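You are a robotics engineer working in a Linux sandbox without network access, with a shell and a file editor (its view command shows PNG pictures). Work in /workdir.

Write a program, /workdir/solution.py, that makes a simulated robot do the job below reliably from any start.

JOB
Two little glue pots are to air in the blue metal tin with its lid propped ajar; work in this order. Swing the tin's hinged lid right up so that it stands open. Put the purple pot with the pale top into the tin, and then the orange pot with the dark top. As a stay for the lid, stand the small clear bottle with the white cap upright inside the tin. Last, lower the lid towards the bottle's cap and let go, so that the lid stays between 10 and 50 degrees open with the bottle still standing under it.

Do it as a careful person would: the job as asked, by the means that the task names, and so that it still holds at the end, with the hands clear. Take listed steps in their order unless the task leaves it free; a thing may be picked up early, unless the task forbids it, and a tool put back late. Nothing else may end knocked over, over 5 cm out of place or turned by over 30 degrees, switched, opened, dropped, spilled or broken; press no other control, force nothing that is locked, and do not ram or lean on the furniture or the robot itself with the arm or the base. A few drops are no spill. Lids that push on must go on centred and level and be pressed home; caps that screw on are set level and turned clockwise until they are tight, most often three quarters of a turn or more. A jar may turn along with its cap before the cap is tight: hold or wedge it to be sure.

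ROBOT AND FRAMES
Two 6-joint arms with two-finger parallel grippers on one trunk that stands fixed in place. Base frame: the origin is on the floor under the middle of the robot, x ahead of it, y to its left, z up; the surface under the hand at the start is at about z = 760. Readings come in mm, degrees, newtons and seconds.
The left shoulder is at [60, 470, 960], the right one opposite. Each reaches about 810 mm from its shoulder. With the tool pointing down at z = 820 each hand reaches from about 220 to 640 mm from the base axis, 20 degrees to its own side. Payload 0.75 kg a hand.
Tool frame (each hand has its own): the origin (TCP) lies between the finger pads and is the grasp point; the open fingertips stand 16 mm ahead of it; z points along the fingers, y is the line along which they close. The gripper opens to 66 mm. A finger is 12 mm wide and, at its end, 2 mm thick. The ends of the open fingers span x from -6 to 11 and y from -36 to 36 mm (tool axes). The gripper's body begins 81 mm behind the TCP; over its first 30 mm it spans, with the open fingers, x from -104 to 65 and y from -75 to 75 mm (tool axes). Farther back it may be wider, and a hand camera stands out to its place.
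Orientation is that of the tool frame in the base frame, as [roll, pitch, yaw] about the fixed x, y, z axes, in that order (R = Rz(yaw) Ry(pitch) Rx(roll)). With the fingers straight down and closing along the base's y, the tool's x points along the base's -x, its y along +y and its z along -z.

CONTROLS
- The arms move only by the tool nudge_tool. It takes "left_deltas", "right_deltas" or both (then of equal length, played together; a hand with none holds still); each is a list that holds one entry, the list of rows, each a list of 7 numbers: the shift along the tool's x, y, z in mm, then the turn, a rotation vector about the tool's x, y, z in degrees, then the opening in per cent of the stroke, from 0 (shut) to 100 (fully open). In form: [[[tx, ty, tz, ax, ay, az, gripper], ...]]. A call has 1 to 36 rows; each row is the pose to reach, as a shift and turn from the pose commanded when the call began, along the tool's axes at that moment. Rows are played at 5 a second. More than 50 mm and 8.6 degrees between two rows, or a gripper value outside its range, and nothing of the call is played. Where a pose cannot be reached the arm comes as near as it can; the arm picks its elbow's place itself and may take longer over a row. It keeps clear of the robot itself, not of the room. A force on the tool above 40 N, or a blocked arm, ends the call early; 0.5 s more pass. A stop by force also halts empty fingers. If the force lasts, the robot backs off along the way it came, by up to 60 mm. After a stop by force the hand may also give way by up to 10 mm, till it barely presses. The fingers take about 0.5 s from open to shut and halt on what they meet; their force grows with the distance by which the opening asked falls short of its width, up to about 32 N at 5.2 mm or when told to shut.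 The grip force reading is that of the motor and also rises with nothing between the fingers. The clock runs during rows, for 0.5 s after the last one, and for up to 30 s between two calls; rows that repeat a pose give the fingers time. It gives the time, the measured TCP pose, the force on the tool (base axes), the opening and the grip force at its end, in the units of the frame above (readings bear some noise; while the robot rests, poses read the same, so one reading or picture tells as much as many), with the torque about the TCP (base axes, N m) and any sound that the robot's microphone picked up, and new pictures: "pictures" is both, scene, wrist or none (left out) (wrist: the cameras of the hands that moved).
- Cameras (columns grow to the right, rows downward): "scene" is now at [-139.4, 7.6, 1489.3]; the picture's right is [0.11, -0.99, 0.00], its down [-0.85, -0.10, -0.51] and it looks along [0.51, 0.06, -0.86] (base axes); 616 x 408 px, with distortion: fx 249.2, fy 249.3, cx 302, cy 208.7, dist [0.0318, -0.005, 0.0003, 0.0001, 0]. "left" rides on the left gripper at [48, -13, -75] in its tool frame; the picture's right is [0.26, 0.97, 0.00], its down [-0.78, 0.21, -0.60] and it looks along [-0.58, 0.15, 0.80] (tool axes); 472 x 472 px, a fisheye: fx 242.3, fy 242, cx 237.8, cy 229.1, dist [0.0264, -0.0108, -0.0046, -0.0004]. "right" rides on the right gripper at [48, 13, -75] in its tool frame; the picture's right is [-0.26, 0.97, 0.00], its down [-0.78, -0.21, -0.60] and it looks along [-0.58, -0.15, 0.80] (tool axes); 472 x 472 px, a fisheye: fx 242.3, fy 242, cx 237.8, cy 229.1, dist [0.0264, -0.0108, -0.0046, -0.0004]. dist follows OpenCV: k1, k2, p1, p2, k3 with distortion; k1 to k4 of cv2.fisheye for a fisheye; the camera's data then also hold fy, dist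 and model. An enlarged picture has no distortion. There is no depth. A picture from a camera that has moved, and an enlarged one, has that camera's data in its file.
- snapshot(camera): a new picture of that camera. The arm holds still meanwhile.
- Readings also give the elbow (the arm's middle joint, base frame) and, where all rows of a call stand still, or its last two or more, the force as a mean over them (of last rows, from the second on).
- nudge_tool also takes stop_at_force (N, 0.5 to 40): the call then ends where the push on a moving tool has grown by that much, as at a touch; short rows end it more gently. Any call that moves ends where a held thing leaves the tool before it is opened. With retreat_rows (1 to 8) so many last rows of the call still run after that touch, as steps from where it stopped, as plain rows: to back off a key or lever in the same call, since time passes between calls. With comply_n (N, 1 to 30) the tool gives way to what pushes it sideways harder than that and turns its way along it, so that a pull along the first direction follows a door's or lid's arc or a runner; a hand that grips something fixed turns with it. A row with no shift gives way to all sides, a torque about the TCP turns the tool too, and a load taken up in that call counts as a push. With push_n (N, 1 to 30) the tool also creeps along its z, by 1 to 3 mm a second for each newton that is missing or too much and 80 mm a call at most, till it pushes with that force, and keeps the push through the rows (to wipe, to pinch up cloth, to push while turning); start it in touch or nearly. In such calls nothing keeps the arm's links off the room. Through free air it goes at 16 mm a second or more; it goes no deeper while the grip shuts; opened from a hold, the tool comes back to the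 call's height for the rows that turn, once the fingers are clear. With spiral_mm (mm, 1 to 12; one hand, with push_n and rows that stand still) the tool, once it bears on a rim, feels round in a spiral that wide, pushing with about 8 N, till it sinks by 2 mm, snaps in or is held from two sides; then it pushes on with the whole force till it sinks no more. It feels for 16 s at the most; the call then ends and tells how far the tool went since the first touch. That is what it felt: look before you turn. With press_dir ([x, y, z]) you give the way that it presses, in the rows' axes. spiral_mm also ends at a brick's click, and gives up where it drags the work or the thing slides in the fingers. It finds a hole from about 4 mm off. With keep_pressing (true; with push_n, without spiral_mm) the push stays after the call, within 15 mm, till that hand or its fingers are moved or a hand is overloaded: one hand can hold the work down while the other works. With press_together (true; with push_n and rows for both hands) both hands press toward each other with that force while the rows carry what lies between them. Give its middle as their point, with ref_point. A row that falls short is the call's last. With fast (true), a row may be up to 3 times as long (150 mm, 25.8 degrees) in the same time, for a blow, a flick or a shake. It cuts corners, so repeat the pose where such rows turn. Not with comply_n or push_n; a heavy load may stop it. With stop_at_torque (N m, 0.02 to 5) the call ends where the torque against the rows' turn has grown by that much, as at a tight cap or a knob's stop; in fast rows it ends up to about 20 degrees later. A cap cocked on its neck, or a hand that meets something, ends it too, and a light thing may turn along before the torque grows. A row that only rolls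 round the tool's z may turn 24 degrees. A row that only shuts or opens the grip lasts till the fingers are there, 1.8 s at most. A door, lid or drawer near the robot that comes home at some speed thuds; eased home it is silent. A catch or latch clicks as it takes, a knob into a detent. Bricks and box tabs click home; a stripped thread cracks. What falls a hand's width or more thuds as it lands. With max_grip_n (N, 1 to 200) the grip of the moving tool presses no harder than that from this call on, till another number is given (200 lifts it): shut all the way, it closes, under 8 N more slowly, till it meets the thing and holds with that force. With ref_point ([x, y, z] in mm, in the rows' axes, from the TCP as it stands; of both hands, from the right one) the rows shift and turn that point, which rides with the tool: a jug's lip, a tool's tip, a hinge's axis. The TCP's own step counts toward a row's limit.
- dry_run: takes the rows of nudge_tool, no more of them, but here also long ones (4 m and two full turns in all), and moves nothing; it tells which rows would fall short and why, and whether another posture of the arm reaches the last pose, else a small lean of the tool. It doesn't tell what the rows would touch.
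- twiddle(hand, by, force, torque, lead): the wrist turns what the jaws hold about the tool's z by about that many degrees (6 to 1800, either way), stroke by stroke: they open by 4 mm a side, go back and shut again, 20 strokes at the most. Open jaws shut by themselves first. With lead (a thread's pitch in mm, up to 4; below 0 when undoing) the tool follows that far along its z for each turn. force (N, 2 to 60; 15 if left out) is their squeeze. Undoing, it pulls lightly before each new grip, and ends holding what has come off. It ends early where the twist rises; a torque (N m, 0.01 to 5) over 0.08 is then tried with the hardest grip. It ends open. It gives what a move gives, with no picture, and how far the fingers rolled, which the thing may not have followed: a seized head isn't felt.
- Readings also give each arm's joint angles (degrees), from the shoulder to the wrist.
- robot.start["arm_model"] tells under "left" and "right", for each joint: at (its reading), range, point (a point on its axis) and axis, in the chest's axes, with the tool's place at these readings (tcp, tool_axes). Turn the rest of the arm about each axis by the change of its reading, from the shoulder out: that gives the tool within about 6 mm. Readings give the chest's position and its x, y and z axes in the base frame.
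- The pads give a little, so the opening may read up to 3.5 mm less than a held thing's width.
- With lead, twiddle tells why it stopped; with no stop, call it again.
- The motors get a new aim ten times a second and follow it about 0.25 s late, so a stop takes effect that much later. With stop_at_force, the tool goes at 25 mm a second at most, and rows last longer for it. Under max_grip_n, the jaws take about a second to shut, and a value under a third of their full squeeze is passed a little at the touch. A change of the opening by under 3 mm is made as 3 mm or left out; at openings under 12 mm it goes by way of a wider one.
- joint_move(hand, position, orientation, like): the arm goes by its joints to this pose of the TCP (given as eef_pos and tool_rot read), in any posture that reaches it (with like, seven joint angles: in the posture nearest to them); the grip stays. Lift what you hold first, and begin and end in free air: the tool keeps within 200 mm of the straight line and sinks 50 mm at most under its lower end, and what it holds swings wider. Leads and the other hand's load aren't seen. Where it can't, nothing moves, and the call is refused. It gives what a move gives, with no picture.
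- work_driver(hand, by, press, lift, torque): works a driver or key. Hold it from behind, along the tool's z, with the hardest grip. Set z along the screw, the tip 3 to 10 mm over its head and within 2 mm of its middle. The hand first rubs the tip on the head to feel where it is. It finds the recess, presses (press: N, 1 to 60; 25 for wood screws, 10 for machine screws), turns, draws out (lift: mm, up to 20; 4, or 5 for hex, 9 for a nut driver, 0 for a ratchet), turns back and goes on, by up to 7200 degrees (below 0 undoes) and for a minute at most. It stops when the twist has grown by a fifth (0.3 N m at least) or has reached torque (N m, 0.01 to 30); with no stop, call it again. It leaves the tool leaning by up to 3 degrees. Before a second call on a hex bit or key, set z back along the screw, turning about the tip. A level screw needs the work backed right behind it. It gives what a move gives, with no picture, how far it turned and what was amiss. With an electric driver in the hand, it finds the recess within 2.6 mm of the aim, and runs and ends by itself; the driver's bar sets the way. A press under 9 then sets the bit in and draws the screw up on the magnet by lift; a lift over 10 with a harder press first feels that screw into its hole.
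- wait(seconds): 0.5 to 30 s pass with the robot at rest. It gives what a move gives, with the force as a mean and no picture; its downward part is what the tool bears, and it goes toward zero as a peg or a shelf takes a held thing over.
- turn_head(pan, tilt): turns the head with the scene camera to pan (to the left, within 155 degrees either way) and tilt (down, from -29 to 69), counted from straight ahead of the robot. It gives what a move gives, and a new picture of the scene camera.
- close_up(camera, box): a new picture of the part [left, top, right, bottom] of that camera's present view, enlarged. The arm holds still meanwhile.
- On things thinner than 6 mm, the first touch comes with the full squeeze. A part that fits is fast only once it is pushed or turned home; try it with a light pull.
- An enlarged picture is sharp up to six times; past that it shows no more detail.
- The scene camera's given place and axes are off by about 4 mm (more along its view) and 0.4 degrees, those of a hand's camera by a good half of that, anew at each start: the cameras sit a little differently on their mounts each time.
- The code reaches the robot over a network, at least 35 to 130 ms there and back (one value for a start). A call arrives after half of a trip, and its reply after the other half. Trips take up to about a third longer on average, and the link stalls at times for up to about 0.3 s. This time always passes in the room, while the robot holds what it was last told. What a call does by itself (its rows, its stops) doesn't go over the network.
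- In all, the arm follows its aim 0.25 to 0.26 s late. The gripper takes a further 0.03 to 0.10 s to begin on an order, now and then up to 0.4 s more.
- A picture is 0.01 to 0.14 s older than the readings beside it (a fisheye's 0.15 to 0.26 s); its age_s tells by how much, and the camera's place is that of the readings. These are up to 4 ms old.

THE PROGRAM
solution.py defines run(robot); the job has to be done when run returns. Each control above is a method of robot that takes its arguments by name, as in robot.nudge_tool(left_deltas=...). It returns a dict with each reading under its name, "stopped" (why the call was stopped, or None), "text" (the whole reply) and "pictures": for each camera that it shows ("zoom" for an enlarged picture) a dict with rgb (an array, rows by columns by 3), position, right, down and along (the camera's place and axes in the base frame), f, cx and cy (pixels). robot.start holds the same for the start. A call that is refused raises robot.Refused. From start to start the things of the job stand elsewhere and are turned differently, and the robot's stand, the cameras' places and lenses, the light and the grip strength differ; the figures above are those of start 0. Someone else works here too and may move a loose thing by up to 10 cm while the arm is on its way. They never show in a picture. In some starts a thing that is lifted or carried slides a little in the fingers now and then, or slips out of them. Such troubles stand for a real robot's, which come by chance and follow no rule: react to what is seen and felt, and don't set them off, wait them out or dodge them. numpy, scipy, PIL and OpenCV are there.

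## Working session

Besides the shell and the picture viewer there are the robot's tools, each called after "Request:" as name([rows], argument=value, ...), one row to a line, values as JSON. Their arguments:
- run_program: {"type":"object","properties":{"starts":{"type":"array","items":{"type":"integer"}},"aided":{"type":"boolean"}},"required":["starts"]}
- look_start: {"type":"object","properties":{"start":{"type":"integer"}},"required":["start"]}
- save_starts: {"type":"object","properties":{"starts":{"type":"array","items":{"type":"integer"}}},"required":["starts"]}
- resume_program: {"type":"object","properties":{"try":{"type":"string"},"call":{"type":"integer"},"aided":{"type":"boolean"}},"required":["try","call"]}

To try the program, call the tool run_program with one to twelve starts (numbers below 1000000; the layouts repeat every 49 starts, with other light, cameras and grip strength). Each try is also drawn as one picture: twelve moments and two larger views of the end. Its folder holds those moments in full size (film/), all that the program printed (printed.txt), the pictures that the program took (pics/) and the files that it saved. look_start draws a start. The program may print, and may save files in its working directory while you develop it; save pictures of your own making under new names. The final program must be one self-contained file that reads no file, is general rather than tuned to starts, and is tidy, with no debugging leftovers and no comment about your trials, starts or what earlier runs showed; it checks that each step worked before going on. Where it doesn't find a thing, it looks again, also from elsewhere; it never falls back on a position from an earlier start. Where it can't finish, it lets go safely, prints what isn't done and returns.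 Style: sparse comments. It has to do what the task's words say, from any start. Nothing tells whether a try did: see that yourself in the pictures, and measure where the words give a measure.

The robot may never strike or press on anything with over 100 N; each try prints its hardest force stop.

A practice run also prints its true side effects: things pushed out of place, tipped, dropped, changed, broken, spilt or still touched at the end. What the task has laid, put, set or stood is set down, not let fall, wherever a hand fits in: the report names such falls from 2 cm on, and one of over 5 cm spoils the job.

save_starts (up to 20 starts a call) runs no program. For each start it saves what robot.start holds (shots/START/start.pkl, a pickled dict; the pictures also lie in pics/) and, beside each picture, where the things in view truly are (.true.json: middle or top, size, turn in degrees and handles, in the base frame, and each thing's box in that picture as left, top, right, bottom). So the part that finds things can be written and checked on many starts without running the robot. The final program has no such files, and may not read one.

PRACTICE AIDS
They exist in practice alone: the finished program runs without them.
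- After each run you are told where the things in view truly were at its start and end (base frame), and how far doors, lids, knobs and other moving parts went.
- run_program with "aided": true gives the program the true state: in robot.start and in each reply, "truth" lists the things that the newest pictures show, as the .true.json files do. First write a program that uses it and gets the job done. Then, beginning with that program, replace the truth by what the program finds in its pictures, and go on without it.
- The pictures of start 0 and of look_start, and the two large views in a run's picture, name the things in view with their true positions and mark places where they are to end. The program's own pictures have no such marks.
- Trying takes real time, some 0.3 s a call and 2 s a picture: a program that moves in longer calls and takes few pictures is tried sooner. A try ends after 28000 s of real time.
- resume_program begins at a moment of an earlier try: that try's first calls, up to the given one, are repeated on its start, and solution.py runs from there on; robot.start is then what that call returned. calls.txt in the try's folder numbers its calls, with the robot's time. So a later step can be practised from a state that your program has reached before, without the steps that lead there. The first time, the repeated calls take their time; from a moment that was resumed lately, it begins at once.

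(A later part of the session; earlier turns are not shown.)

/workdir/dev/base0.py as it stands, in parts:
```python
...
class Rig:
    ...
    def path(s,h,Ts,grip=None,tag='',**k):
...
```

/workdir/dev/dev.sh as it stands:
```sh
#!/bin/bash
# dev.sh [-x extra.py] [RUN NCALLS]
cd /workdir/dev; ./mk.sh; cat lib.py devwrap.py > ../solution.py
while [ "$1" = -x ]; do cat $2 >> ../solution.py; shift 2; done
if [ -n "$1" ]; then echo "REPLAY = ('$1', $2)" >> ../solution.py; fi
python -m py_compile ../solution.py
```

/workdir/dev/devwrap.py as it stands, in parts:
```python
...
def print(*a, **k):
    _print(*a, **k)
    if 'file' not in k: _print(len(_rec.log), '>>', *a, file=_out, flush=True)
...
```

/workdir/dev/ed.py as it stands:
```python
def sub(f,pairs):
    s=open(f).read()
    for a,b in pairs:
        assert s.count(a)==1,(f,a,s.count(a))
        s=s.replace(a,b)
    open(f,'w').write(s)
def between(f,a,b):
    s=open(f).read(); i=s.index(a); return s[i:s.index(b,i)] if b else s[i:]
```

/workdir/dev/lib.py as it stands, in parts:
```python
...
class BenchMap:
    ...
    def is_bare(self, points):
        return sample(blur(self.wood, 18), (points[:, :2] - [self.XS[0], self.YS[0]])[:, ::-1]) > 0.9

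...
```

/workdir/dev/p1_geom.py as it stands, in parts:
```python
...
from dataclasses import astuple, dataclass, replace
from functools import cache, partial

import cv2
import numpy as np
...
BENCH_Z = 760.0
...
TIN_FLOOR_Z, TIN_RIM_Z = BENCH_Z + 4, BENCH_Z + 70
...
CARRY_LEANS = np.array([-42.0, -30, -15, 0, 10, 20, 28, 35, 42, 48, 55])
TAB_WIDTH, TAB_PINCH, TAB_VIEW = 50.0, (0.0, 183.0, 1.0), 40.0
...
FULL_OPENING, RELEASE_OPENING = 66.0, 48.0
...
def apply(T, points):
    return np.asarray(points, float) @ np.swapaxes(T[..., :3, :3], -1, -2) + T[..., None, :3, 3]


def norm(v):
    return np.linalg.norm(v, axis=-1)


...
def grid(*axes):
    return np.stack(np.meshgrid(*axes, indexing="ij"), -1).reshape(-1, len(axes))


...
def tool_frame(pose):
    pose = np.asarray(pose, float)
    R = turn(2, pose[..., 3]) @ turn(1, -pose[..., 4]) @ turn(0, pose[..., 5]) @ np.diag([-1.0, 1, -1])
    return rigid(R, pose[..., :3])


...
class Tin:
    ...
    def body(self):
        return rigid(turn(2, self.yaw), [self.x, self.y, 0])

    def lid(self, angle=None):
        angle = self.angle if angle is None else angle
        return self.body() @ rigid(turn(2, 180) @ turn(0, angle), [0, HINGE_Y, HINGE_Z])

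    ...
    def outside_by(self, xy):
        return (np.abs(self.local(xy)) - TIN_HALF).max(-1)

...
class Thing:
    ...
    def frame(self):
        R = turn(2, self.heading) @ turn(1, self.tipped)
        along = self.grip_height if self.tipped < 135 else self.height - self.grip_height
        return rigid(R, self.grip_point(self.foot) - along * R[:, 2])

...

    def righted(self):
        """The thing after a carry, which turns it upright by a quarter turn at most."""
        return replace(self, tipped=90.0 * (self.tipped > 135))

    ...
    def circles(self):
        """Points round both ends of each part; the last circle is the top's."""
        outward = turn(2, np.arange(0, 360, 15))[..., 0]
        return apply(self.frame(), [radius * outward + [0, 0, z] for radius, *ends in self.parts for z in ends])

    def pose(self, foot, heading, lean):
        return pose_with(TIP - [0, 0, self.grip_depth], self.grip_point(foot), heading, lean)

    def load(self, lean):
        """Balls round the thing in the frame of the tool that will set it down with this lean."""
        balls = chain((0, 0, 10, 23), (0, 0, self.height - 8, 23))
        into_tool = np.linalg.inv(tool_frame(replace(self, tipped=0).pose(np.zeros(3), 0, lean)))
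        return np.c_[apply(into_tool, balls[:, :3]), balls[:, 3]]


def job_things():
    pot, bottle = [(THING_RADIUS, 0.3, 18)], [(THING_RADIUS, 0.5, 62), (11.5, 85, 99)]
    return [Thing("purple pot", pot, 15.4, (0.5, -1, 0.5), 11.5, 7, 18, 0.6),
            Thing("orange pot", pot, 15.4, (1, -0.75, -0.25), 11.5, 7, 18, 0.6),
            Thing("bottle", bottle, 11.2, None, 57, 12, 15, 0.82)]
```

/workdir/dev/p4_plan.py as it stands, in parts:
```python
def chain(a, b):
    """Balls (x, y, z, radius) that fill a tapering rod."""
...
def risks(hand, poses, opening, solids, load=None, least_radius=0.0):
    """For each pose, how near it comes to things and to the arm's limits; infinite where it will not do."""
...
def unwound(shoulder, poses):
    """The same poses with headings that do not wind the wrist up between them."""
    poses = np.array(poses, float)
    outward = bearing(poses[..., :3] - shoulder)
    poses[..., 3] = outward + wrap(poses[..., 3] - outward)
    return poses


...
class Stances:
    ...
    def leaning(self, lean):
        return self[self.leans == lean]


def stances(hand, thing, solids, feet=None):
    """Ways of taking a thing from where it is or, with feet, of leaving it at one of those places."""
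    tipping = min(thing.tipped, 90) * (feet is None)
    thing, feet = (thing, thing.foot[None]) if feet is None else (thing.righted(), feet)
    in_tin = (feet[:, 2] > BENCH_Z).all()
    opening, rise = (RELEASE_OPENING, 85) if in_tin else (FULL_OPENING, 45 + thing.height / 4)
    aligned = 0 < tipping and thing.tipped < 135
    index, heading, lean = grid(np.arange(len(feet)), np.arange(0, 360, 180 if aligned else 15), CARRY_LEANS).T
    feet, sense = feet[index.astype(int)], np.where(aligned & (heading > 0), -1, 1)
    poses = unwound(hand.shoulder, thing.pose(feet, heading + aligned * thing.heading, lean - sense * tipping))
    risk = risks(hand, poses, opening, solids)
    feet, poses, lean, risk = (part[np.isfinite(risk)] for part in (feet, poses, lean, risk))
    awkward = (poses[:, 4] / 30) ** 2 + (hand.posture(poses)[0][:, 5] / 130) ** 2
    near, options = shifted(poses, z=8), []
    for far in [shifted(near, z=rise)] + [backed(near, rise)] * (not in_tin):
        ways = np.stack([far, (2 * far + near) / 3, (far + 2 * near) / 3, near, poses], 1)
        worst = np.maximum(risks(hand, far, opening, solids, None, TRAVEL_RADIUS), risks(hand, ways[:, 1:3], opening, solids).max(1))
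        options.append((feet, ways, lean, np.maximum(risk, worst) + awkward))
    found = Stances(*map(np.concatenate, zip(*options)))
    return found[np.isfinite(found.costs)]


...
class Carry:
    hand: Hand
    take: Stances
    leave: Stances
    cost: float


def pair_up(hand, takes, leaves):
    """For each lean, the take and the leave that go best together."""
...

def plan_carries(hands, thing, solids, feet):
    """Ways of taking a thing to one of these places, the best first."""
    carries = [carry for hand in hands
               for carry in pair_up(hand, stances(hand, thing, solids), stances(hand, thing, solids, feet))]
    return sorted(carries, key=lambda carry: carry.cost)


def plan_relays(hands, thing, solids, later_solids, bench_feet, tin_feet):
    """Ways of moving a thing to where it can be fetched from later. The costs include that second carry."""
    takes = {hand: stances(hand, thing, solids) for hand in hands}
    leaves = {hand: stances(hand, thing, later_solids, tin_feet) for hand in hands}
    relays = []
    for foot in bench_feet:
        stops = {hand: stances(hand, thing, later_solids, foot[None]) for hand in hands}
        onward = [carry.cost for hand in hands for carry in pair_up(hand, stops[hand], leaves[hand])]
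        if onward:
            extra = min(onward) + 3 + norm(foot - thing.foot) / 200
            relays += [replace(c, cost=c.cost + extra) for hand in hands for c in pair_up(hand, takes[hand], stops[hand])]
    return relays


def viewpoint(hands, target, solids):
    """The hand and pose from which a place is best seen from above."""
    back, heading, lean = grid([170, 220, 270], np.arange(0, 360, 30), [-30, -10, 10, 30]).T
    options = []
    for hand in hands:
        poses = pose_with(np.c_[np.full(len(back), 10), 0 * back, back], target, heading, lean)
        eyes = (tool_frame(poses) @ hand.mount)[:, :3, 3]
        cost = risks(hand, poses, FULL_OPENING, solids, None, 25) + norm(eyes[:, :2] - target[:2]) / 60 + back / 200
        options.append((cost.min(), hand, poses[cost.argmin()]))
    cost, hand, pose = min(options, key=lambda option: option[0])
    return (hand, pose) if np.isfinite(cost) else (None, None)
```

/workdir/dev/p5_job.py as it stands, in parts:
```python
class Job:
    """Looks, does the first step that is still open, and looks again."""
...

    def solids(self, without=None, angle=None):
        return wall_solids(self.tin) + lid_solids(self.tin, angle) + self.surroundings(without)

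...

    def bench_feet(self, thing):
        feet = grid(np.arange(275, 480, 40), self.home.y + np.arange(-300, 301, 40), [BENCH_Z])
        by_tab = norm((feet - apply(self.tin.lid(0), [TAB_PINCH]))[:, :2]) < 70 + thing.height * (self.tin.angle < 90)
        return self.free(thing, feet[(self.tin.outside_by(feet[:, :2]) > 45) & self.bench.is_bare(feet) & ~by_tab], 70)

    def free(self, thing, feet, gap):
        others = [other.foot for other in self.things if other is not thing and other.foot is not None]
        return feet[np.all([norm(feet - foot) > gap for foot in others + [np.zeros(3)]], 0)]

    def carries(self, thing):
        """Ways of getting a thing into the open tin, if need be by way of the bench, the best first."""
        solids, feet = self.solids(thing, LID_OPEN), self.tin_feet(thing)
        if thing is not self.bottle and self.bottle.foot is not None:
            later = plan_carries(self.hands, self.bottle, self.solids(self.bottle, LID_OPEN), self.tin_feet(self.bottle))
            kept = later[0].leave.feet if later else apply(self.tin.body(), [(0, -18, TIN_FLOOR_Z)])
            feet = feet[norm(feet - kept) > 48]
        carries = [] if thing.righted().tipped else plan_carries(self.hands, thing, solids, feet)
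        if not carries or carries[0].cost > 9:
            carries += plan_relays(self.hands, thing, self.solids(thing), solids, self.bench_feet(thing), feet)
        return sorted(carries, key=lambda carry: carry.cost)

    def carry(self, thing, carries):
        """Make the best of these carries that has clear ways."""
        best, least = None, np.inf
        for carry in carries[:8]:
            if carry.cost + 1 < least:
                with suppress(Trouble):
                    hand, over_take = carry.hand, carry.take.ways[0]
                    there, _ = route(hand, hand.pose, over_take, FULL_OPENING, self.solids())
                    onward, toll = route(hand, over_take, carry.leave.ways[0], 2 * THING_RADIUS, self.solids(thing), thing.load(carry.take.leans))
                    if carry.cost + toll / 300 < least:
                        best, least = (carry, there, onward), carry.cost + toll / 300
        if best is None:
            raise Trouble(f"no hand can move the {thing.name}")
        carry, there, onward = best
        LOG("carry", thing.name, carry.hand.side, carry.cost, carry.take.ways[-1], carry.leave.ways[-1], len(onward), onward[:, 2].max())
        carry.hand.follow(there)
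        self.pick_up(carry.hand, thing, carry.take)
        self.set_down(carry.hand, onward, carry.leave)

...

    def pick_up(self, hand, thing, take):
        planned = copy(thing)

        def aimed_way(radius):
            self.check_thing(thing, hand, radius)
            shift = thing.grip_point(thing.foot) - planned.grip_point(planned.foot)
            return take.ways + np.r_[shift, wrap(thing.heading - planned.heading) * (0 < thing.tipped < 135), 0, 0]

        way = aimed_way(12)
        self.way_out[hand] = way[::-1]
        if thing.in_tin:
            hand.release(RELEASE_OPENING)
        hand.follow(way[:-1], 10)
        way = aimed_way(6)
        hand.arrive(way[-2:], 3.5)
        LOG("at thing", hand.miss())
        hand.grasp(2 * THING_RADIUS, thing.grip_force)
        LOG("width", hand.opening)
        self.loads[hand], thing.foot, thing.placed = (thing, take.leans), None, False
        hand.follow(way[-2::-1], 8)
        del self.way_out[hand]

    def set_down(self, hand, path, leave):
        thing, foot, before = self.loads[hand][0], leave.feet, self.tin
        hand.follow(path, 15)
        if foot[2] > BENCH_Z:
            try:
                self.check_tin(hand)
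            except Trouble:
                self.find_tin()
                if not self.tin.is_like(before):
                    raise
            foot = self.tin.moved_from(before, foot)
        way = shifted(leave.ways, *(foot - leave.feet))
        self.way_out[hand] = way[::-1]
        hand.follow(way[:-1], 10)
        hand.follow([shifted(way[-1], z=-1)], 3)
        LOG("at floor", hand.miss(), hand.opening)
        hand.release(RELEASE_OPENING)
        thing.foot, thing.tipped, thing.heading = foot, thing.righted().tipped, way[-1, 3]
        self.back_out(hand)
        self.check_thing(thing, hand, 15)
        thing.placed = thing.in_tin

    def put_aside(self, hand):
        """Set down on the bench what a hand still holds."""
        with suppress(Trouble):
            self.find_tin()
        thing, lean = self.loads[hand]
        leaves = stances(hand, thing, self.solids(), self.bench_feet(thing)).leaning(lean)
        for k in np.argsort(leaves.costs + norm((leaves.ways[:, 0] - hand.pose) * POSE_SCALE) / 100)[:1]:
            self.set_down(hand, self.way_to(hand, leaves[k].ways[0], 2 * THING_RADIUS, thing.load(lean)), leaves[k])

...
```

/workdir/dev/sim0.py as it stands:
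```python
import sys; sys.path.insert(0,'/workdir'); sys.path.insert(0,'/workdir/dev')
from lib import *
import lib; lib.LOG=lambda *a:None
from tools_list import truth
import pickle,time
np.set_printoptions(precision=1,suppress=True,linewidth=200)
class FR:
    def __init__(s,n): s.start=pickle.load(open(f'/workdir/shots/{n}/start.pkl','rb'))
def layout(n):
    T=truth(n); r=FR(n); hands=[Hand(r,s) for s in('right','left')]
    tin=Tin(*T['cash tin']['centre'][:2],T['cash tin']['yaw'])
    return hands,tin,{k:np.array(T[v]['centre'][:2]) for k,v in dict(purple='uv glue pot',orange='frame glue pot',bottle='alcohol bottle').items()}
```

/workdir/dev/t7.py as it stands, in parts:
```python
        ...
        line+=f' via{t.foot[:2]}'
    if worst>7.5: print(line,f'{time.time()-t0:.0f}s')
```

Request:
run_program(starts=[257,258,259,260,261,262], aided=true)

```text
start 257: the program ran to its end; ended at 422 s after 178 calls; force stops 0; side effects: cash tin was pushed out of place; picture: runs/024_start257/film.png
truly, at the start (base frame, mm): cash tin lid middle [445.0, -30.0, 832.0], turned to -0.0 degrees (shut 0.0, open 105.0); uv glue pot middle [473.0, -306.0, 769.0], turned -139.0 degrees; cash tin middle [445.0, -31.0, 795.0], turned 173.0 degrees; frame glue pot middle [432.0, -219.0, 769.0], turned 9.0 degrees; alcohol bottle middle [394.0, 111.0, 808.0], turned -148.0 degrees; lid middle [394.0, 111.0, 852.0], turned -149.0 degrees; screen heating plate plug middle [565.0, 220.0, 802.0], turned 90.0 degrees
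truly, at the end (base frame, mm): cash tin lid middle [397.0, -87.0, 857.0], turned to 16.6 degrees (shut 0.0, open 105.0); uv glue pot middle [400.0, -66.0, 773.0], turned -124.0 degrees; cash tin middle [397.0, -85.0, 795.0], turned 175.0 degrees; frame glue pot middle [442.0, -91.0, 773.0], turned -50.0 degrees; alcohol bottle middle [333.0, -44.0, 812.0], turned -148.0 degrees; nylon spudger middle [330.0, 650.0, 762.0], turned 90.0 degrees; opening pick middle [402.0, 650.0, 760.0], turned 90.0 degrees; uv curing lamp plug middle [565.0, 520.0, 802.0], turned 90.0 degrees; opening pick middle [402.0, 710.0, 760.0], turned 90.0 degrees; wireless charging pad plug middle [565.0, 370.0, 802.0], turned 90.0 degrees; steel screw dish middle [550.0, -400.0, 767.0], turned 90.0 degrees; ultrasonic bath plug middle [565.0, 710.0, 802.0], turned 90.0 degrees
truly, parts that move: cash tin lid turns from 0 (shut) to 105 (open) degrees: -0 at the start, -0 to 105 on the way, 16.6 at the end; parts box lid turns from 0 (shut) to 150 (open) degrees: -0 at the start, -0 to -0 on the way, -0 at the end; steel tweezers leg turns from 0 (shut) to 1 (open) degrees: -0 at the start, -0 to -0 on the way, -0 at the end; blower bulb slides from 0 (shut) to 14 (open) mm: -0 at the start, -0 to -0 on the way, -0 at the end; black swivel cap turns from 0 (shut) to 360 (open) degrees: -2.8 at the start, -2.8 to -2.8 on the way, -2.8 at the end; purple tweezers leg turns from 0 (shut) to 1 (open) degrees: -0 at the start, -0 to -0 on the way, -0 at the end
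Trying to open the lid: tipped.
Done: the lid rests on the bottle, 16 degrees open.

start 258: the program ran to its end; ended at 368 s after 168 calls; force stops 0; side effects: cash tin was pushed out of place; picture: runs/024_start258/film.png
truly, at the start (base frame, mm): cash tin lid middle [451.0, -58.0, 832.0], turned to -0.0 degrees (shut 0.0, open 105.0); uv glue pot middle [268.0, -280.0, 769.0], turned 100.0 degrees; cash tin middle [452.0, -57.0, 795.0], turned -36.0 degrees; frame glue pot middle [368.0, -249.0, 769.0], turned 58.0 degrees; alcohol bottle middle [396.0, 117.0, 808.0], turned -71.0 degrees; uv curing lamp plug middle [565.0, 520.0, 802.0], turned 90.0 degrees; wireless charging pad plug middle [565.0, 370.0, 802.0], turned 90.0 degrees; opening pick middle [402.0, 650.0, 760.0], turned 90.0 degrees; nylon spudger middle [330.0, 650.0, 762.0], turned 90.0 degrees; uv curing lamp cord middle [637.0, 484.0, 778.0]; ultrasonic bath plug middle [565.0, 710.0, 802.0], turned 90.0 degrees; opening pick middle [402.0, 710.0, 760.0], turned 90.0 degrees; screen heating plate plug middle [565.0, 220.0, 802.0], turned 90.0 degrees; wireless charging pad cord middle [638.0, 334.0, 778.0]; lid middle [396.0, 117.0, 852.0], turned -71.0 degrees; steel screw dish middle [550.0, -400.0, 767.0], turned 90.0 degrees
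truly, at the end (base frame, mm): cash tin lid middle [414.0, -129.0, 867.0], turned to 23.2 degrees (shut 0.0, open 105.0); uv glue pot middle [398.0, -147.0, 773.0], turned 115.0 degrees; cash tin middle [410.0, -134.0, 795.0], turned -35.0 degrees; frame glue pot middle [448.0, -160.0, 773.0], turned 33.0 degrees; alcohol bottle middle [338.0, -84.0, 812.0], turned -71.0 degrees; nylon spudger middle [330.0, 650.0, 762.0], turned 90.0 degrees; opening pick middle [402.0, 650.0, 760.0], turned 90.0 degrees; uv curing lamp plug middle [565.0, 520.0, 802.0], turned 90.0 degrees; wireless charging pad plug middle [565.0, 370.0, 802.0], turned 90.0 degrees; opening pick middle [402.0, 710.0, 760.0], turned 90.0 degrees; steel screw dish middle [550.0, -400.0, 767.0], turned 90.0 degrees; ultrasonic bath plug middle [565.0, 710.0, 802.0], turned 90.0 degrees
truly, parts that move: cash tin lid turns from 0 (shut) to 105 (open) degrees: -0 at the start, -0 to 105 on the way, 23.2 at the end; parts box lid turns from 0 (shut) to 150 (open) degrees: -0 at the start, -0 to -0 on the way, -0 at the end; purple tweezers leg turns from 0 (shut) to 1 (open) degrees: -0 at the start, -0 to -0 on the way, -0 at the end; black swivel cap turns from 0 (shut) to 360 (open) degrees: -2.8 at the start, -2.8 to -2.8 on the way, -2.8 at the end; blower bulb slides from 0 (shut) to 14 (open) mm: -0 at the start, -0 to -0 on the way, -0 at the end; steel tweezers leg turns from 0 (shut) to 1 (open) degrees: -0 at the start, -0 to -0 on the way, -0 at the end
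Trying to put the orange pot into the tin: tipped.
Done: the lid rests on the bottle, 23 degrees open.

start 259: the program ran to its end; ended at 1345 s after 456 calls; force stops 0; side effects: cash tin was pushed out of place; uv glue pot was dropped, not set down; uv glue pot was let fall 25 cm into its place; picture: runs/024_start259/film.png
truly, at the start (base frame, mm): cash tin lid middle [452.0, -94.0, 832.0], turned to -0.0 degrees (shut 0.0, open 105.0); uv glue pot middle [462.0, -234.0, 769.0], turned -143.0 degrees; cash tin middle [452.0, -95.0, 795.0], turned -171.0 degrees; frame glue pot middle [421.0, -374.0, 769.0], turned 32.0 degrees; alcohol bottle middle [399.0, 111.0, 808.0], turned 27.0 degrees; lid middle [399.0, 111.0, 852.0], turned 26.0 degrees; steel screw dish middle [550.0, -400.0, 767.0], turned 90.0 degrees; screen heating plate plug middle [565.0, 220.0, 802.0], turned 90.0 degrees
truly, at the end (base frame, mm): cash tin lid middle [417.0, -148.0, 916.0], turned to 105.0 degrees (shut 0.0, open 105.0); uv glue pot middle [636.0, -101.0, 769.0], turned -138.0 degrees; cash tin middle [395.0, -39.0, 795.0], turned -169.0 degrees; frame glue pot middle [421.0, -374.0, 769.0], turned 32.0 degrees; alcohol bottle middle [399.0, 111.0, 808.0], turned 27.0 degrees; nylon spudger middle [330.0, 650.0, 762.0], turned 90.0 degrees; opening pick middle [402.0, 650.0, 760.0], turned 90.0 degrees; uv curing lamp plug middle [565.0, 520.0, 802.0], turned 90.0 degrees; wireless charging pad plug middle [565.0, 370.0, 802.0], turned 90.0 degrees; opening pick middle [402.0, 710.0, 760.0], turned 90.0 degrees; steel screw dish middle [550.0, -400.0, 767.0], turned 90.0 degrees; ultrasonic bath plug middle [565.0, 710.0, 802.0],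 turned 90.0 degrees
truly, parts that move: cash tin lid turns from 0 (shut) to 105 (open) degrees: -0 at the start, -0 to 105 on the way, 105 at the end; parts box lid turns from 0 (shut) to 150 (open) degrees: -0 at the start, -0 to -0 on the way, -0 at the end; blower bulb slides from 0 (shut) to 14 (open) mm: -0 at the start, -0 to -0 on the way, -0 at the end; purple tweezers leg turns from 0 (shut) to 1 (open) degrees: -0 at the start, -0 to -0 on the way, -0 at the end; black swivel cap turns from 0 (shut) to 360 (open) degrees: -2.8 at the start, -2.8 to -2.8 on the way, -2.8 at the end; blue swivel cap turns from 0 (shut) to 360 (open) degrees: -1.7 at the start, -1.7 to -1.7 on the way, -1.7 at the end; parts box latch turns from 0 (shut) to 80 (open) degrees: -0 at the start, -0 to -0 on the way, -0 at the end
Trying to put the purple pot into the tin: tipped.
Trying to put the purple pot into the tin: the purple pot was not found.
Trying to put the purple pot into the tin: the purple pot was not found.
Trying to put the purple pot into the tin: the purple pot was not found.
Trying to put the purple pot into the tin: the purple pot is not where it should be.
Trying to put the purple pot into the tin: the purple pot is not where it should be.
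Trying to put the purple pot into the tin: the purple pot was not found.
Trying to put the purple pot into the tin: the purple pot was not found.
Not done: put the purple pot into the tin; put the orange pot into the tin; put the bottle into the tin; lower the lid onto the bottle.

start 260: the program ran to its end; ended at 346 s after 147 calls; force stops 0; side effects: none; picture: runs/024_start260/film.png
truly, at the start (base frame, mm): cash tin lid middle [438.0, -60.0, 832.0], turned to -0.0 degrees (shut 0.0, open 105.0); uv glue pot middle [299.0, -352.0, 769.0], turned 68.0 degrees; cash tin middle [437.0, -59.0, 795.0], turned 28.0 degrees; frame glue pot middle [428.0, -299.0, 769.0], turned 116.0 degrees; alcohol bottle middle [408.0, 114.0, 808.0], turned 75.0 degrees; uv curing lamp plug middle [565.0, 520.0, 802.0], turned 90.0 degrees; wireless charging pad plug middle [565.0, 370.0, 802.0], turned 90.0 degrees; opening pick middle [402.0, 650.0, 760.0], turned 90.0 degrees; nylon spudger middle [330.0, 650.0, 762.0], turned 90.0 degrees; steel screw dish middle [550.0, -400.0, 767.0], turned 90.0 degrees; uv curing lamp cord middle [637.0, 484.0, 778.0]; ultrasonic bath plug middle [565.0, 710.0, 802.0], turned 90.0 degrees; opening pick middle [402.0, 710.0, 760.0], turned 90.0 degrees; screen heating plate plug middle [565.0, 220.0, 802.0], turned 90.0 degrees; wireless charging pad cord middle [638.0, 334.0, 778.0]; lid middle [408.0, 114.0, 852.0], turned 75.0 degrees
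truly, at the end (base frame, mm): cash tin lid middle [437.0, -40.0, 916.0], turned to 105.0 degrees (shut 0.0, open 105.0); uv glue pot middle [470.0, -146.0, 773.0], turned 60.0 degrees; cash tin middle [488.0, -138.0, 795.0], turned 28.0 degrees; frame glue pot middle [426.0, -357.0, 776.0], turned -149.0 degrees; alcohol bottle middle [408.0, 114.0, 808.0], turned 75.0 degrees; nylon spudger middle [330.0, 650.0, 762.0], turned 90.0 degrees; opening pick middle [402.0, 650.0, 760.0], turned 90.0 degrees; uv curing lamp plug middle [565.0, 520.0, 802.0], turned 90.0 degrees; opening pick middle [402.0, 710.0, 760.0], turned 90.0 degrees; wireless charging pad plug middle [565.0, 370.0, 802.0], turned 90.0 degrees; steel screw dish middle [550.0, -400.0, 767.0], turned 89.0 degrees
truly, parts that move: cash tin lid turns from 0 (shut) to 105 (open) degrees: -0 at the start, -0 to 105 on the way, 105 at the end; parts box lid turns from 0 (shut) to 150 (open) degrees: -0 at the start, -0 to -0 on the way, -0 at the end; blower bulb slides from 0 (shut) to 14 (open) mm: -0 at the start, -0 to -0 on the way, -0 at the end; purple tweezers leg turns from 0 (shut) to 1 (open) degrees: -0 at the start, -0 to -0 on the way, -0 at the end; blue swivel cap turns from 0 (shut) to 360 (open) degrees: -1.7 at the start, -1.7 to -1.7 on the way, -1.7 at the end; parts box latch turns from 0 (shut) to 80 (open) degrees: -0 at the start, -0 to -0 on the way, -0 at the end; white phone side key slides from 0 (shut) to 1 (open) mm: -0 at the start, -0 to -0 on the way, -0 at the end
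Trying to open the lid: the tin is not where it was.
Trying to put the orange pot into the tin: tipped.
Trying to put the orange pot into the tin: no hand can move the orange pot.
Trying to put the orange pot into the tin: no hand can move the orange pot.
Trying to put the orange pot into the tin: no hand can move the orange pot.
Trying to put the orange pot into the tin: no hand can move the orange pot.
Trying to put the orange pot into the tin: no hand can move the orange pot.
Trying to put the orange pot into the tin: no hand can move the orange pot.
Not done: put the orange pot into the tin; put the bottle into the tin; lower the lid onto the bottle.

start 261: the program ran to its end; ended at 606 s after 269 calls; force stops 0; side effects: cash tin was pushed out of place; picture: runs/024_start261/film.png
truly, at the start (base frame, mm): cash tin lid middle [446.0, -105.0, 832.0], turned to -0.0 degrees (shut 0.0, open 105.0); uv glue pot middle [334.0, -373.0, 769.0], turned -37.0 degrees; cash tin middle [445.0, -104.0, 795.0], turned 24.0 degrees; frame glue pot middle [413.0, -279.0, 769.0], turned 149.0 degrees; alcohol bottle middle [397.0, 148.0, 808.0], turned 20.0 degrees; lid middle [397.0, 148.0, 852.0], turned 20.0 degrees; steel screw dish middle [550.0, -400.0, 767.0], turned 90.0 degrees; screen heating plate plug middle [565.0, 220.0, 802.0], turned 90.0 degrees
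truly, at the end (base frame, mm): cash tin lid middle [422.0, -22.0, 877.0], turned to 31.1 degrees (shut 0.0, open 105.0); uv glue pot middle [413.0, -57.0, 773.0], turned -47.0 degrees; cash tin middle [427.0, -33.0, 795.0], turned 24.0 degrees; frame glue pot middle [448.0, -24.0, 773.0], turned -45.0 degrees; alcohol bottle middle [358.0, -40.0, 812.0], turned 43.0 degrees; nylon spudger middle [330.0, 650.0, 762.0], turned 90.0 degrees; opening pick middle [402.0, 650.0, 760.0], turned 90.0 degrees; uv curing lamp plug middle [565.0, 520.0, 802.0], turned 90.0 degrees; opening pick middle [402.0, 710.0, 760.0], turned 90.0 degrees; wireless charging pad plug middle [565.0, 370.0, 802.0], turned 90.0 degrees; steel screw dish middle [550.0, -400.0, 767.0], turned 90.0 degrees; ultrasonic bath plug middle [565.0, 710.0, 802.0], turned 90.0 degrees
truly, parts that move: cash tin lid turns from 0 (shut) to 105 (open) degrees: -0 at the start, -0 to 105 on the way, 31.1 at the end; parts box lid turns from 0 (shut) to 150 (open) degrees: -0 at the start, -0 to -0 on the way, -0 at the end; blower bulb slides from 0 (shut) to 14 (open) mm: -0 at the start, -0 to -0 on the way, -0 at the end; steel tweezers leg turns from 0 (shut) to 1 (open) degrees: -0 at the start, -0 to -0 on the way, -0 at the end; purple tweezers leg turns from 0 (shut) to 1 (open) degrees: -0 at the start, -0 to -0 on the way, -0 at the end; black swivel cap turns from 0 (shut) to 360 (open) degrees: -2.8 at the start, -2.8 to -2.8 on the way, -2.8 at the end
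Trying to put the orange pot into the tin: tipped.
Trying to put the bottle into the tin: the left hand has lost its hold.
Trying to lower the lid onto the bottle: the right hand did not get to its place.
Done: the lid rests on the bottle, 31 degrees open.

start 262: the program ran to its end; ended at 391 s after 175 calls; force stops 0; side effects: cash tin was pushed out of place; picture: runs/024_start262/film.png
truly, at the start (base frame, mm): cash tin lid middle [428.0, -61.0, 832.0], turned to -0.0 degrees (shut 0.0, open 105.0); uv glue pot middle [436.0, -333.0, 769.0], turned 94.0 degrees; cash tin middle [427.0, -60.0, 795.0], turned 56.0 degrees; frame glue pot middle [303.0, -276.0, 769.0], turned 89.0 degrees; alcohol bottle middle [404.0, 141.0, 808.0], turned 68.0 degrees; lid middle [404.0, 141.0, 852.0], turned 68.0 degrees; screen heating plate plug middle [565.0, 220.0, 802.0], turned 90.0 degrees
truly, at the end (base frame, mm): cash tin lid middle [305.0, -62.0, 916.0], turned to 105.0 degrees (shut 0.0, open 105.0); uv glue pot middle [395.0, -159.0, 773.0], turned 121.0 degrees; cash tin middle [393.0, -130.0, 795.0], turned 52.0 degrees; frame glue pot middle [400.0, -359.0, 777.0], turned -15.0 degrees; alcohol bottle middle [276.0, 120.0, 808.0], turned 81.0 degrees; nylon spudger middle [330.0, 650.0, 762.0], turned 90.0 degrees; opening pick middle [402.0, 650.0, 760.0], turned 90.0 degrees; uv curing lamp plug middle [565.0, 520.0, 802.0], turned 90.0 degrees; opening pick middle [402.0, 710.0, 760.0], turned 90.0 degrees; wireless charging pad plug middle [565.0, 370.0, 802.0], turned 90.0 degrees; steel screw dish middle [550.0, -400.0, 767.0], turned 90.0 degrees; ultrasonic bath plug middle [565.0, 710.0, 802.0], turned 90.0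 degrees
truly, parts that move: cash tin lid turns from 0 (shut) to 105 (open) degrees: -0 at the start, -0 to 105 on the way, 105 at the end; parts box lid turns from 0 (shut) to 150 (open) degrees: -0 at the start, -0 to -0 on the way, -0 at the end; blower bulb slides from 0 (shut) to 14 (open) mm: -0 at the start, -0 to -0 on the way, -0 at the end; purple tweezers leg turns from 0 (shut) to 1 (open) degrees: -0 at the start, -0 to -0 on the way, -0 at the end
Trying to put the orange pot into the tin: tipped.
Trying to put the orange pot into the tin: no hand can move the orange pot.
Trying to put the orange pot into the tin: no hand can move the orange pot.
Trying to put the orange pot into the tin: no hand can move the orange pot.
Trying to put the orange pot into the tin: no hand can move the orange pot.
Trying to put the orange pot into the tin: no hand can move the orange pot.
Trying to put the orange pot into the tin: no hand can move the orange pot.
Not done: put the orange pot into the tin; put the bottle into the tin; lower the lid onto the bottle.
```

```bash
cd /workdir/runs && for f in $(grep -l "lost its hold" 0*/log.txt); do echo "== $f"; grep -B3 -A2 "lost its hold" $f | grep -v "nudge_tool" | cut -c1-130; done 2>&1 | head -90
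```

```text
== 016_start113/log.txt
137   T alcohol bottle [271.0, 120.0, 808.0]  0
137 width 33.80
138   T alcohol bottle [253.0, 107.0, 830.0]  1
138 >> Trouble: the right hand has lost its hold
139   T alcohol bottle [253.0, 107.0, 808.0]  0
145 scene tin Tin(438.1,-62.3,27.6,105.0) 0.88
== 016_start116/log.txt
130   T cash tin [476.0, -65.0, 795.0] -159.00 0
130   T frame glue pot [485.0, -23.0, 773.0]  0
130   T alcohol bottle [416.0, -33.0, 812.0]  0
130 >> Trouble: the right hand has lost its hold
136 scene tin Tin(476.6,-62.9,-159.3,14.4) 0.92
136 >> Not done: []
== 016_start142/log.txt
53   T cash tin lid 84.60
53   T cash tin [398.0, -81.0, 795.0] 51.00 0
53 >> Trouble: the right hand has lost its hold
59 scene tin Tin(402.3,-72.4,50.8,0.0) 0.40
60 scene tin Tin(402.3,-72.4,50.8,0.0) 0.40
== 018_start173/log.txt
54   T cash tin lid 98.20
54   T cash tin [467.0, -16.0, 795.0] -141.00 0
54 >> Trouble: the left hand has lost its hold
62 scene tin Tin(463.3,-11.8,-140.6,97.8) 0.96
63 spot purple pot 0.96 [ 324.7 -295.7  760. ] False
== 018_start182/log.txt
52 at tab [-1.2 -1.3 -0.4]
53   T cash tin [410.0, -72.0, 795.0] 62.00 0
54 >> Trouble: the right hand has lost its hold
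61 scene tin Tin(409.9,-68.6,61.9,0.0) 1.05
62 spot purple pot 0.92 [ 270.6 -310.3  760. ] False
== 019_start201/log.txt
69 DROP purple pot 18 20 [ 409.7 -157.7  875.5    0.     0.     0. ]
70   T uv glue pot [419.0, -148.0, 773.0]  0
72 >> Trouble: the right hand has lost its hold
77 scene tin Tin(422.8,-130.5,-41.8,105.0) 0.98
78 spot purple pot 0.38 [ 423.8 -342.2  760. ] True
--
117   T frame glue pot [369.0, -255.0, 863.0]  0
117 DROP orange pot 8 20 [ 367.  -260.7  873.5  -15.5    0.     0. ]
118   T frame glue pot [376.0, -258.0, 769.0]  0
120 >> Trouble: the right hand has lost its hold
125 scene tin Tin(422.8,-130.5,-41.8,105.0) 0.96
127 spot orange pot 0.92 [ 372.2 -262.9  760. ] False
--
157 DROP bottle 9 17 [331.1 -21.5 924.6 -22.6  28.    0. ]
158   T alcohol bottle [329.0, -15.0, 808.0]  0
160 >> Trouble: the left hand has lost its hold
166 scene tin Tin(422.8,-130.4,-41.8,105.0) 0.95
167 spot bottle 0.64 [460.7  94.1 760. ] False
== 019_start202/log.txt
71 DROP purple pot 12 20 [ 407.5 -284.4  888.2   -3.7    0.     0. ]
72   T uv glue pot [405.0, -332.0, 769.0]  180
75 >> Trouble: the right hand has lost its hold
80 scene tin Tin(417.5,-163.0,81.3,105.0) 0.97
81 spot purple pot 0.44 [ 361.8 -373.6  760. ] True
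== 019_start203/log.txt
54   T alcohol bottle [386.0, 202.0, 889.0]  0
54 DROP bottle 4 10 [391.5 195.2 898.8 -67.5   0.    0. ]
55   T alcohol bottle [386.0, 202.0, 808.0]  0
57 >> Trouble: the left hand has lost its hold
62 scene tin Tin(431.7,-31.3,-12.4,0.0) 1.05
63 spot purple pot 0.94 [ 419.7 -215.   760. ] False
--
91 DROP purple pot 5 14 [ 408.7 -142.9  881.7   33.4   10.     0. ]
92   T uv glue pot [410.0, -133.0, 769.0]  0
94 >> Trouble: the right hand has lost its hold
100 scene tin Tin(429.1,-29.5,-13.1,105.0) 0.85
101 scene tin Tin(429.2,-29.3,-13.0,105.0) 0.97
--
134   T frame glue pot [471.0, -225.0, 855.0]  0
134 DROP orange pot 7 20 [ 464.4 -225.5  868.2  151.1  -15.     0. ]
135   T frame glue pot [477.0, -221.0, 769.0]  0
137 >> Trouble: the right hand has lost its hold
143 scene tin Tin(429.1,-29.5,-13.1,105.0) 0.85
145 spot orange pot 0.99 [ 475.1 -225.3  760. ] False
== 019_start205/log.txt
72 DROP purple pot 9 14 [391.   -0.1 877.8 -99.9  10.    0. ]
73   T uv glue pot [393.0, 12.0, 781.0]  90
76 >> Trouble: the left hand has lost its hold
82 scene tin Tin(455.8,43.5,-125.7,105.0) 0.93
83 spot purple pot 0.35 [ 338.1 -159.5  760. ] True
== 019_start207/log.txt
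80   T uv glue pot [277.0, -274.0, 837.0]  0
80 DROP purple pot 1 18 [ 284.8 -271.8  849.7  -29.     0.     0. ]
81   T uv glue pot [278.0, -273.0, 769.0]  0
84 >> Trouble: the right hand has lost its hold
89 scene tin Tin(420.4,-76.5,62.7,105.0) 0.69
90 scene tin Tin(420.3,-76.4,63.7,105.0) 0.76
```

```bash
cd /workdir/runs && for f in $(grep -l "lost its hold" 02*/log.txt); do echo "== $f"; grep -B4 -A2 "lost its hold" $f | cut -c1-110; done 2>&1 | head -60; ls -d 01[3-8]* 02[0-4]* | wc -l
```

```text
== 021_start234/log.txt
143 width 32.70
144   T alcohol bottle [258.0, 75.0, 860.0]  3
145   # nudge_tool ['stopped in row 7 (right hand): the held thing left the tool; the commanded pose is now th
145   T alcohol bottle [249.0, 50.0, 808.0]  0
145 >> Trying to put the bottle into the tin: the right hand has lost its hold.
151 scene tin Tin(411.6,-125.8,57.5,105.0) 0.63
152 scene tin Tin(410.3,-127.5,58.6,105.0) 0.74
== 022_start241/log.txt
122 width 32.00
123   T uv glue pot [360.0, -292.0, 815.0]  1
124   # nudge_tool ['stopped in row 6 (right hand): the held thing left the tool; the commanded pose is now th
124   T uv glue pot [376.0, -254.0, 769.0]  0
124 >> Trying to put the purple pot into the tin: the right hand has lost its hold.
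130 scene tin Tin(475.8,-50.7,60.7,105.0) 0.91
131 spot purple pot 0.40 [ 358.2 -356.3  760. ] True
--
204   T uv glue pot [479.0, -52.0, 773.0]  0
204   T cash tin [480.0, -56.0, 795.0] 61.00 0
204   T frame glue pot [435.0, -133.0, 773.0]  0
204   T alcohol bottle [473.0, -100.0, 812.0]  0
204 >> Trying to lower the lid onto the bottle: the left hand has lost its hold.
212 scene tin Tin(477.3,-52.9,61.0,19.4) 1.04
212 >> Done: the lid rests on the bottle, 19 degrees open.
== 023_start256/log.txt
111 at thing [0.2 0.8 0.7]
113 width 32.40
114   # nudge_tool ['stopped in row 7 (left hand): the held thing left the tool; the commanded pose is now the
114   T alcohol bottle [385.0, 134.0, 811.0]  1
114 >> Trying to put the bottle into the tin: the left hand has lost its hold.
115   T alcohol bottle [384.0, 134.0, 808.0]  0
120 scene tin Tin(420.8,-76.4,62.9,105.0) 0.85
== 024_start261/log.txt
212   T alcohol bottle [277.0, 197.0, 808.0]  0
212 width 32.20
213   # nudge_tool ['stopped in row 10 (left hand): the held thing left the tool; the commanded pose is now th
213   T alcohol bottle [270.0, 205.0, 808.0]  0
213 >> Trying to put the bottle into the tin: the left hand has lost its hold.
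219 scene tin Tin(429.1,-31.0,23.7,105.0) 0.88
220 spot bottle 1.00 [273.7 205.  760. ] False
76
```

```bash
cd /workdir/dev && mkdir -p bak2 && cp p[1-5]_*.py bak2/ && cat > /tmp/e.py <<'E'
import sys; sys.path.insert(0,'/workdir/dev')
from ed import *
f='p1_geom.py'
sub(f,[
(between(f,"    def righted","    def solid"),""),
(between(f,"    def load","\n\ndef job_things"),
'''    def load(self, lean):
        """Balls round the thing in the frame of the tool that will set it down, tipped as it is, with this lean."""
        balls, there = chain((0, 0, 10, 23), (0, 0, self.height - 8, 23)), replace(self, foot=np.zeros(3), heading=0.0)
        into_tool = np.linalg.inv(tool_frame(there.pose(there.foot, 0, lean))) @ there.frame()
        return np.c_[apply(into_tool, balls[:, :3]), balls[:, 3]]
'''),
])
f='p4_plan.py'
sub(f,[
(between(f,"def stances","    risk = risks(hand, poses, opening, solids)\n    feet"),
'''def stances(hand, thing, solids, feet=None, righting=0.0):
    """Ways down to a thing where it is, or at one of these feet. The hand will then turn by righting."""
    feet = thing.foot[None] if feet is None else feet
    in_tin = (feet[:, 2] > BENCH_Z).all()
    opening, rise = (RELEASE_OPENING, 85) if in_tin else (FULL_OPENING, 45 + thing.height / 4)
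    aligned = 0 < thing.tipped < 135
    index, heading, lean = grid(np.arange(len(feet)), np.arange(0, 360, (180 if righting else 360) if aligned else 15), CARRY_LEANS).T
    feet, sense = feet[index.astype(int)], np.where(aligned & (heading > 0), -1, 1)
    poses = unwound(hand.shoulder, thing.pose(feet, heading + aligned * thing.heading, lean - sense * righting))
'''),
('''    leave: Stances
    cost: float
''','''    leave: Stances
    cost: float
    tipped: float = 0.0
'''),
(between(f,"def plan_carries","def viewpoint"),
'''def plan_carries(hands, thing, solids, feet):
    """Ways of standing a thing on one of these places, the best first."""
    upright = replace(thing, tipped=0.0)
    carries = [carry for hand in hands if thing.tipped < 135
               for carry in pair_up(hand, stances(hand, thing, solids, None, thing.tipped), stances(hand, upright, solids, feet))]
    return sorted(carries, key=lambda carry: carry.cost)


def plan_relays(hands, thing, tipped, solids, later_solids, bench_feet, tin_feet):
    """Ways of leaving a thing on the bench, tipped by so much, where it can be fetched from. The costs include that."""
    takes = {hand: stances(hand, thing, solids, None, max(thing.tipped - tipped, 0)) for hand in hands}
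    leaves = {hand: stances(hand, replace(thing, tipped=0.0), later_solids, tin_feet) for hand in hands}
    movers, relays = [hand for hand in hands if len(takes[hand].costs)], []
    for foot, heading in product(bench_feet if movers else [], range(0, 360, 45 if tipped == 90 else 360)):
        stop = replace(thing, foot=foot, tipped=tipped, heading=heading)
        stops = {hand: stances(hand, stop, later_solids) for hand in hands}
        if tipped:
            onward = [cost for hand in hands for cost in stances(hand, stop, later_solids, None, 90).costs]
        else:
            onward = [carry.cost for hand in hands for carry in pair_up(hand, stops[hand], leaves[hand])]
        if onward:
            extra = min(onward) + 3 + norm(foot - thing.foot) / 200
            relays += [replace(carry, cost=carry.cost + extra, tipped=tipped)
                       for hand in movers for carry in pair_up(hand, takes[hand], stops[hand])]
    return relays


'''),
])
sub('p1_geom.py',[("from functools import cache, partial\n","from functools import cache, partial\nfrom itertools import product\n")])
f='p5_job.py'
sub(f,[
(between(f,"    def bench_feet","    def free"),
'''    def bench_feet(self, thing):
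        room = 45 + thing.height / 2 * bool(thing.tipped)
        feet = grid(np.arange(230 + room, 525 - room, 40), self.home.y + np.arange(-300, 301, 40), [BENCH_Z])
        by_tab = norm((feet - apply(self.tin.lid(0), [TAB_PINCH]))[:, :2]) < 70 + thing.height * (self.tin.angle < 90)
        return self.free(thing, feet[(self.tin.outside_by(feet[:, :2]) > room) & self.bench.is_bare(feet) & ~by_tab], room + 25)

'''),
('''        """Ways of getting a thing into the open tin, if need be by way of the bench, the best first."""
''','''        """Ways of getting a thing into the open tin, if need be by way of the bench, the best first.

        A fallen thing is righted by a quarter turn or, where it lies too badly for that, first moved as it lies.
        """
'''),
('''        carries = [] if thing.righted().tipped else plan_carries(self.hands, thing, solids, feet)
        if not carries or carries[0].cost > 9:
            carries += plan_relays(self.hands, thing, self.solids(thing), solids, self.bench_feet(thing), feet)
''','''        carries, quarters = plan_carries(self.hands, thing, solids, feet), int(thing.tipped + 15) // 90
        for tipped in 90.0 * np.unique([max(quarters - 1, 0), quarters]):
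            if min((carry.cost for carry in carries), default=np.inf) > (20 if tipped else 9):
                carries += plan_relays(self.hands, thing, tipped, self.solids(thing), solids, self.bench_feet(thing), feet)
'''),
('''                    hand, over_take = carry.hand, carry.take.ways[0]
''','''                    hand, over_take, load = carry.hand, carry.take.ways[0], replace(thing, tipped=carry.tipped).load(carry.take.leans)
'''),
("self.solids(thing), thing.load(carry.take.leans))","self.solids(thing), load)"),
("        self.pick_up(carry.hand, thing, carry.take)\n","        self.pick_up(thing, carry)\n"),
('''    def pick_up(self, hand, thing, take):
        planned = copy(thing)
''','''    def pick_up(self, thing, carry):
        hand, take, planned = carry.hand, carry.take, copy(thing)
'''),
("        self.loads[hand], thing.foot, thing.placed = (thing, take.leans), None, False\n",
 "        self.loads[hand], thing.foot, thing.tipped, thing.placed = (thing, take.leans), None, carry.tipped, False\n"),
("        thing.foot, thing.tipped, thing.heading = foot, thing.righted().tipped, way[-1, 3]\n","        thing.foot, thing.heading = foot, way[-1, 3]\n"),
("        leaves = stances(hand, thing, self.solids(), self.bench_feet(thing)).leaning(lean)\n",
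 "        leaves = stances(hand, replace(thing, heading=hand.pose[3]), self.solids(), self.bench_feet(thing)).leaning(lean)\n"),
])
E
python /tmp/e.py && ./dev.sh && grep -n "righted" p*.py; cat > h16.py <<'E'
from sim0 import *
import sys
# offline: can fallen things be moved? (thing, where, tipped, heading)
rng=np.random.default_rng(int(sys.argv[1])); ok=[]
for trial in range(int(sys.argv[2])):
    n=int(rng.integers(49)); hands,tin,P=layout(n)
    job=Job.__new__(Job); job.hands=hands; job.things=job_things(); job.bottle=job.things[-1]; job.tin=job.home=replace(tin,angle=105.)
    job.bench=type('B',(),{'is_bare':staticmethod(lambda f:np.ones(len(f),bool))})
    for t,k in zip(job.things,P): t.foot=np.r_[P[k],BENCH_Z]
    t=job.things[int(rng.choice([0,2]))]; inside=rng.random()<0.4
    t.tipped=90. if t is job.bottle else float(rng.choice([90,180])); t.heading=rng.uniform(-180,180)
    for _ in range(100):
        t.foot=apply(tin.body(),[(*rng.uniform(-1,1,2)*[100,65],TIN_FLOOR_Z)])[0] if inside else np.r_[P['bottle' if t is job.bottle else 'purple']+rng.normal(0,30,2),BENCH_Z]
        o=tin.outside_by(t.circles().reshape(-1,3)[:,:2])
        if (o.max()<-2 if inside else o.min()>2) and t.foot[0]>250: break
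    line=f'{n} {t.name} in={inside} tip={t.tipped:.0f} h={t.heading:.0f} gap={np.abs(o).min():.0f}:'; t0=time.time()
    for step in range(5):
        c=job.carries(t)
        if not c: line+=' STUCK'; ok.append(0); break
        c=c[0]; t.foot,t.tipped,t.heading=c.leave.feet,c.tipped,c.leave.ways[-1,3]; line+=f' {t.tipped:.0f}{"T" if t.in_tin else "b"}({c.cost:.0f})'
        if t.in_tin: ok.append(1); break
    else: ok.append(0)
    print(line,f'{time.time()-t0:.0f}s',flush=True)
print(np.mean(ok))
E
(python h16.py 1 14 > /tmp/a.txt 2>&1 & python h16.py 2 14 > /tmp/b.txt 2>&1; wait); cat /tmp/a.txt /tmp/b.txt
```

```text
p5_job.py:296:        A fallen thing is righted by a quarter turn or, where it lies too badly for that, first moved as it lies.
23 bottle in=False tip=90 h=-128 gap=37: 90b(15) 0T(9) 13s
42 purple pot in=False tip=90 h=18 gap=148: 90b(6) 0T(10) 16s
20 bottle in=True tip=90 h=104 gap=41: 90b(14) 0T(8) 10s
26 bottle in=False tip=90 h=-107 gap=67: 90b(9) 0T(8) 8s
6 purple pot in=False tip=90 h=173 gap=162: STUCK 4s
35 purple pot in=False tip=90 h=-138 gap=94: STUCK 4s
25 purple pot in=False tip=90 h=-15 gap=175: 0T(10) 6s
37 bottle in=False tip=90 h=-86 gap=38: 90b(9) 0T(8) 8s
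33 bottle in=False tip=90 h=-127 gap=43: 90b(11) 0T(8) 5s
37 bottle in=True tip=90 h=109 gap=2: STUCK 7s
20 bottle in=True tip=90 h=-103 gap=24: STUCK 7s
47 bottle in=True tip=90 h=-6 gap=16: STUCK 8s
28 bottle in=True tip=90 h=62 gap=6: STUCK 6s
13 purple pot in=False tip=180 h=119 gap=155: 90b(15) 0T(12) 14s
0.5714285714285714
41 purple pot in=True tip=90 h=-147 gap=40: STUCK 2s
39 bottle in=True tip=90 h=-81 gap=32: 90b(14) 0T(10) 14s
9 purple pot in=False tip=90 h=61 gap=43: 90b(8) 0b(18) 0T(6) 17s
45 bottle in=False tip=90 h=-39 gap=50: 90b(10) 0b(14) 0T(3) 12s
28 bottle in=False tip=90 h=99 gap=95: 0T(13) 6s
10 purple pot in=False tip=180 h=-142 gap=168: 90b(15) 0T(17) 11s
5 bottle in=False tip=90 h=52 gap=29: 0T(12) 5s
33 bottle in=False tip=90 h=-22 gap=75: 90b(9) 0T(8) 5s
29 purple pot in=False tip=180 h=69 gap=132: 90b(14) 0T(9) 14s
2 purple pot in=True tip=180 h=73 gap=16: 180b(15) 90b(17) 0T(12) 19s
1 purple pot in=True tip=180 h=171 gap=33: 180b(14) 90b(17) 0T(13) 17s
38 purple pot in=True tip=180 h=-115 gap=18: 180b(12) 90b(16) 0T(11) 17s
8 purple pot in=False tip=90 h=-144 gap=232: 90b(8) 0b(20) 0T(8) 18s
30 bottle in=False tip=90 h=157 gap=56: 0b(14) 0T(3) 7s
0.9285714285714286
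```

```bash
cd /workdir/dev && sed -e 's/^    for step in range(5):/    if n in (6,35,41,20,47):\n        S=job.solids(t); print(line,t.foot,len(job.bench_feet(t)),[[len(stances(h,replace(t,heading=t.heading+f),S,None,r).costs) for f,r in ((0,0),(180,0),(0,90))] for h in hands])\n    continue\n    for step in range(5):/' h16.py > /tmp/h16b.py && cp /tmp/h16b.py h17.py && python h17.py 1 14 2>&1 | grep -v Warn; python h17.py 2 1 2>&1 | head -1
```

```text
  return _methods._mean(a, axis=axis, dtype=dtype,
  ret = ret.dtype.type(ret / rcount)
20 bottle in=True tip=90 h=104 gap=41: [441.8  20.  764. ] 9 [[0, 0, 0], [1, 2, 0]]
6 purple pot in=False tip=90 h=173 gap=162: [ 317.8 -450.7  760. ] 24 [[0, 10, 0], [0, 0, 0]]
35 purple pot in=False tip=90 h=-138 gap=94: [ 332.3 -293.6  760. ] 21 [[0, 6, 0], [0, 0, 0]]
20 bottle in=True tip=90 h=-103 gap=24: [453.4 -60.4 764. ] 9 [[0, 0, 0], [0, 0, 0]]
47 bottle in=True tip=90 h=-6 gap=16: [ 431.8 -213.5  764. ] 9 [[0, 0, 0], [0, 0, 0]]
nan
numpy/_core/fromnumeric.py:3860: RuntimeWarning: Mean of empty slice.
```

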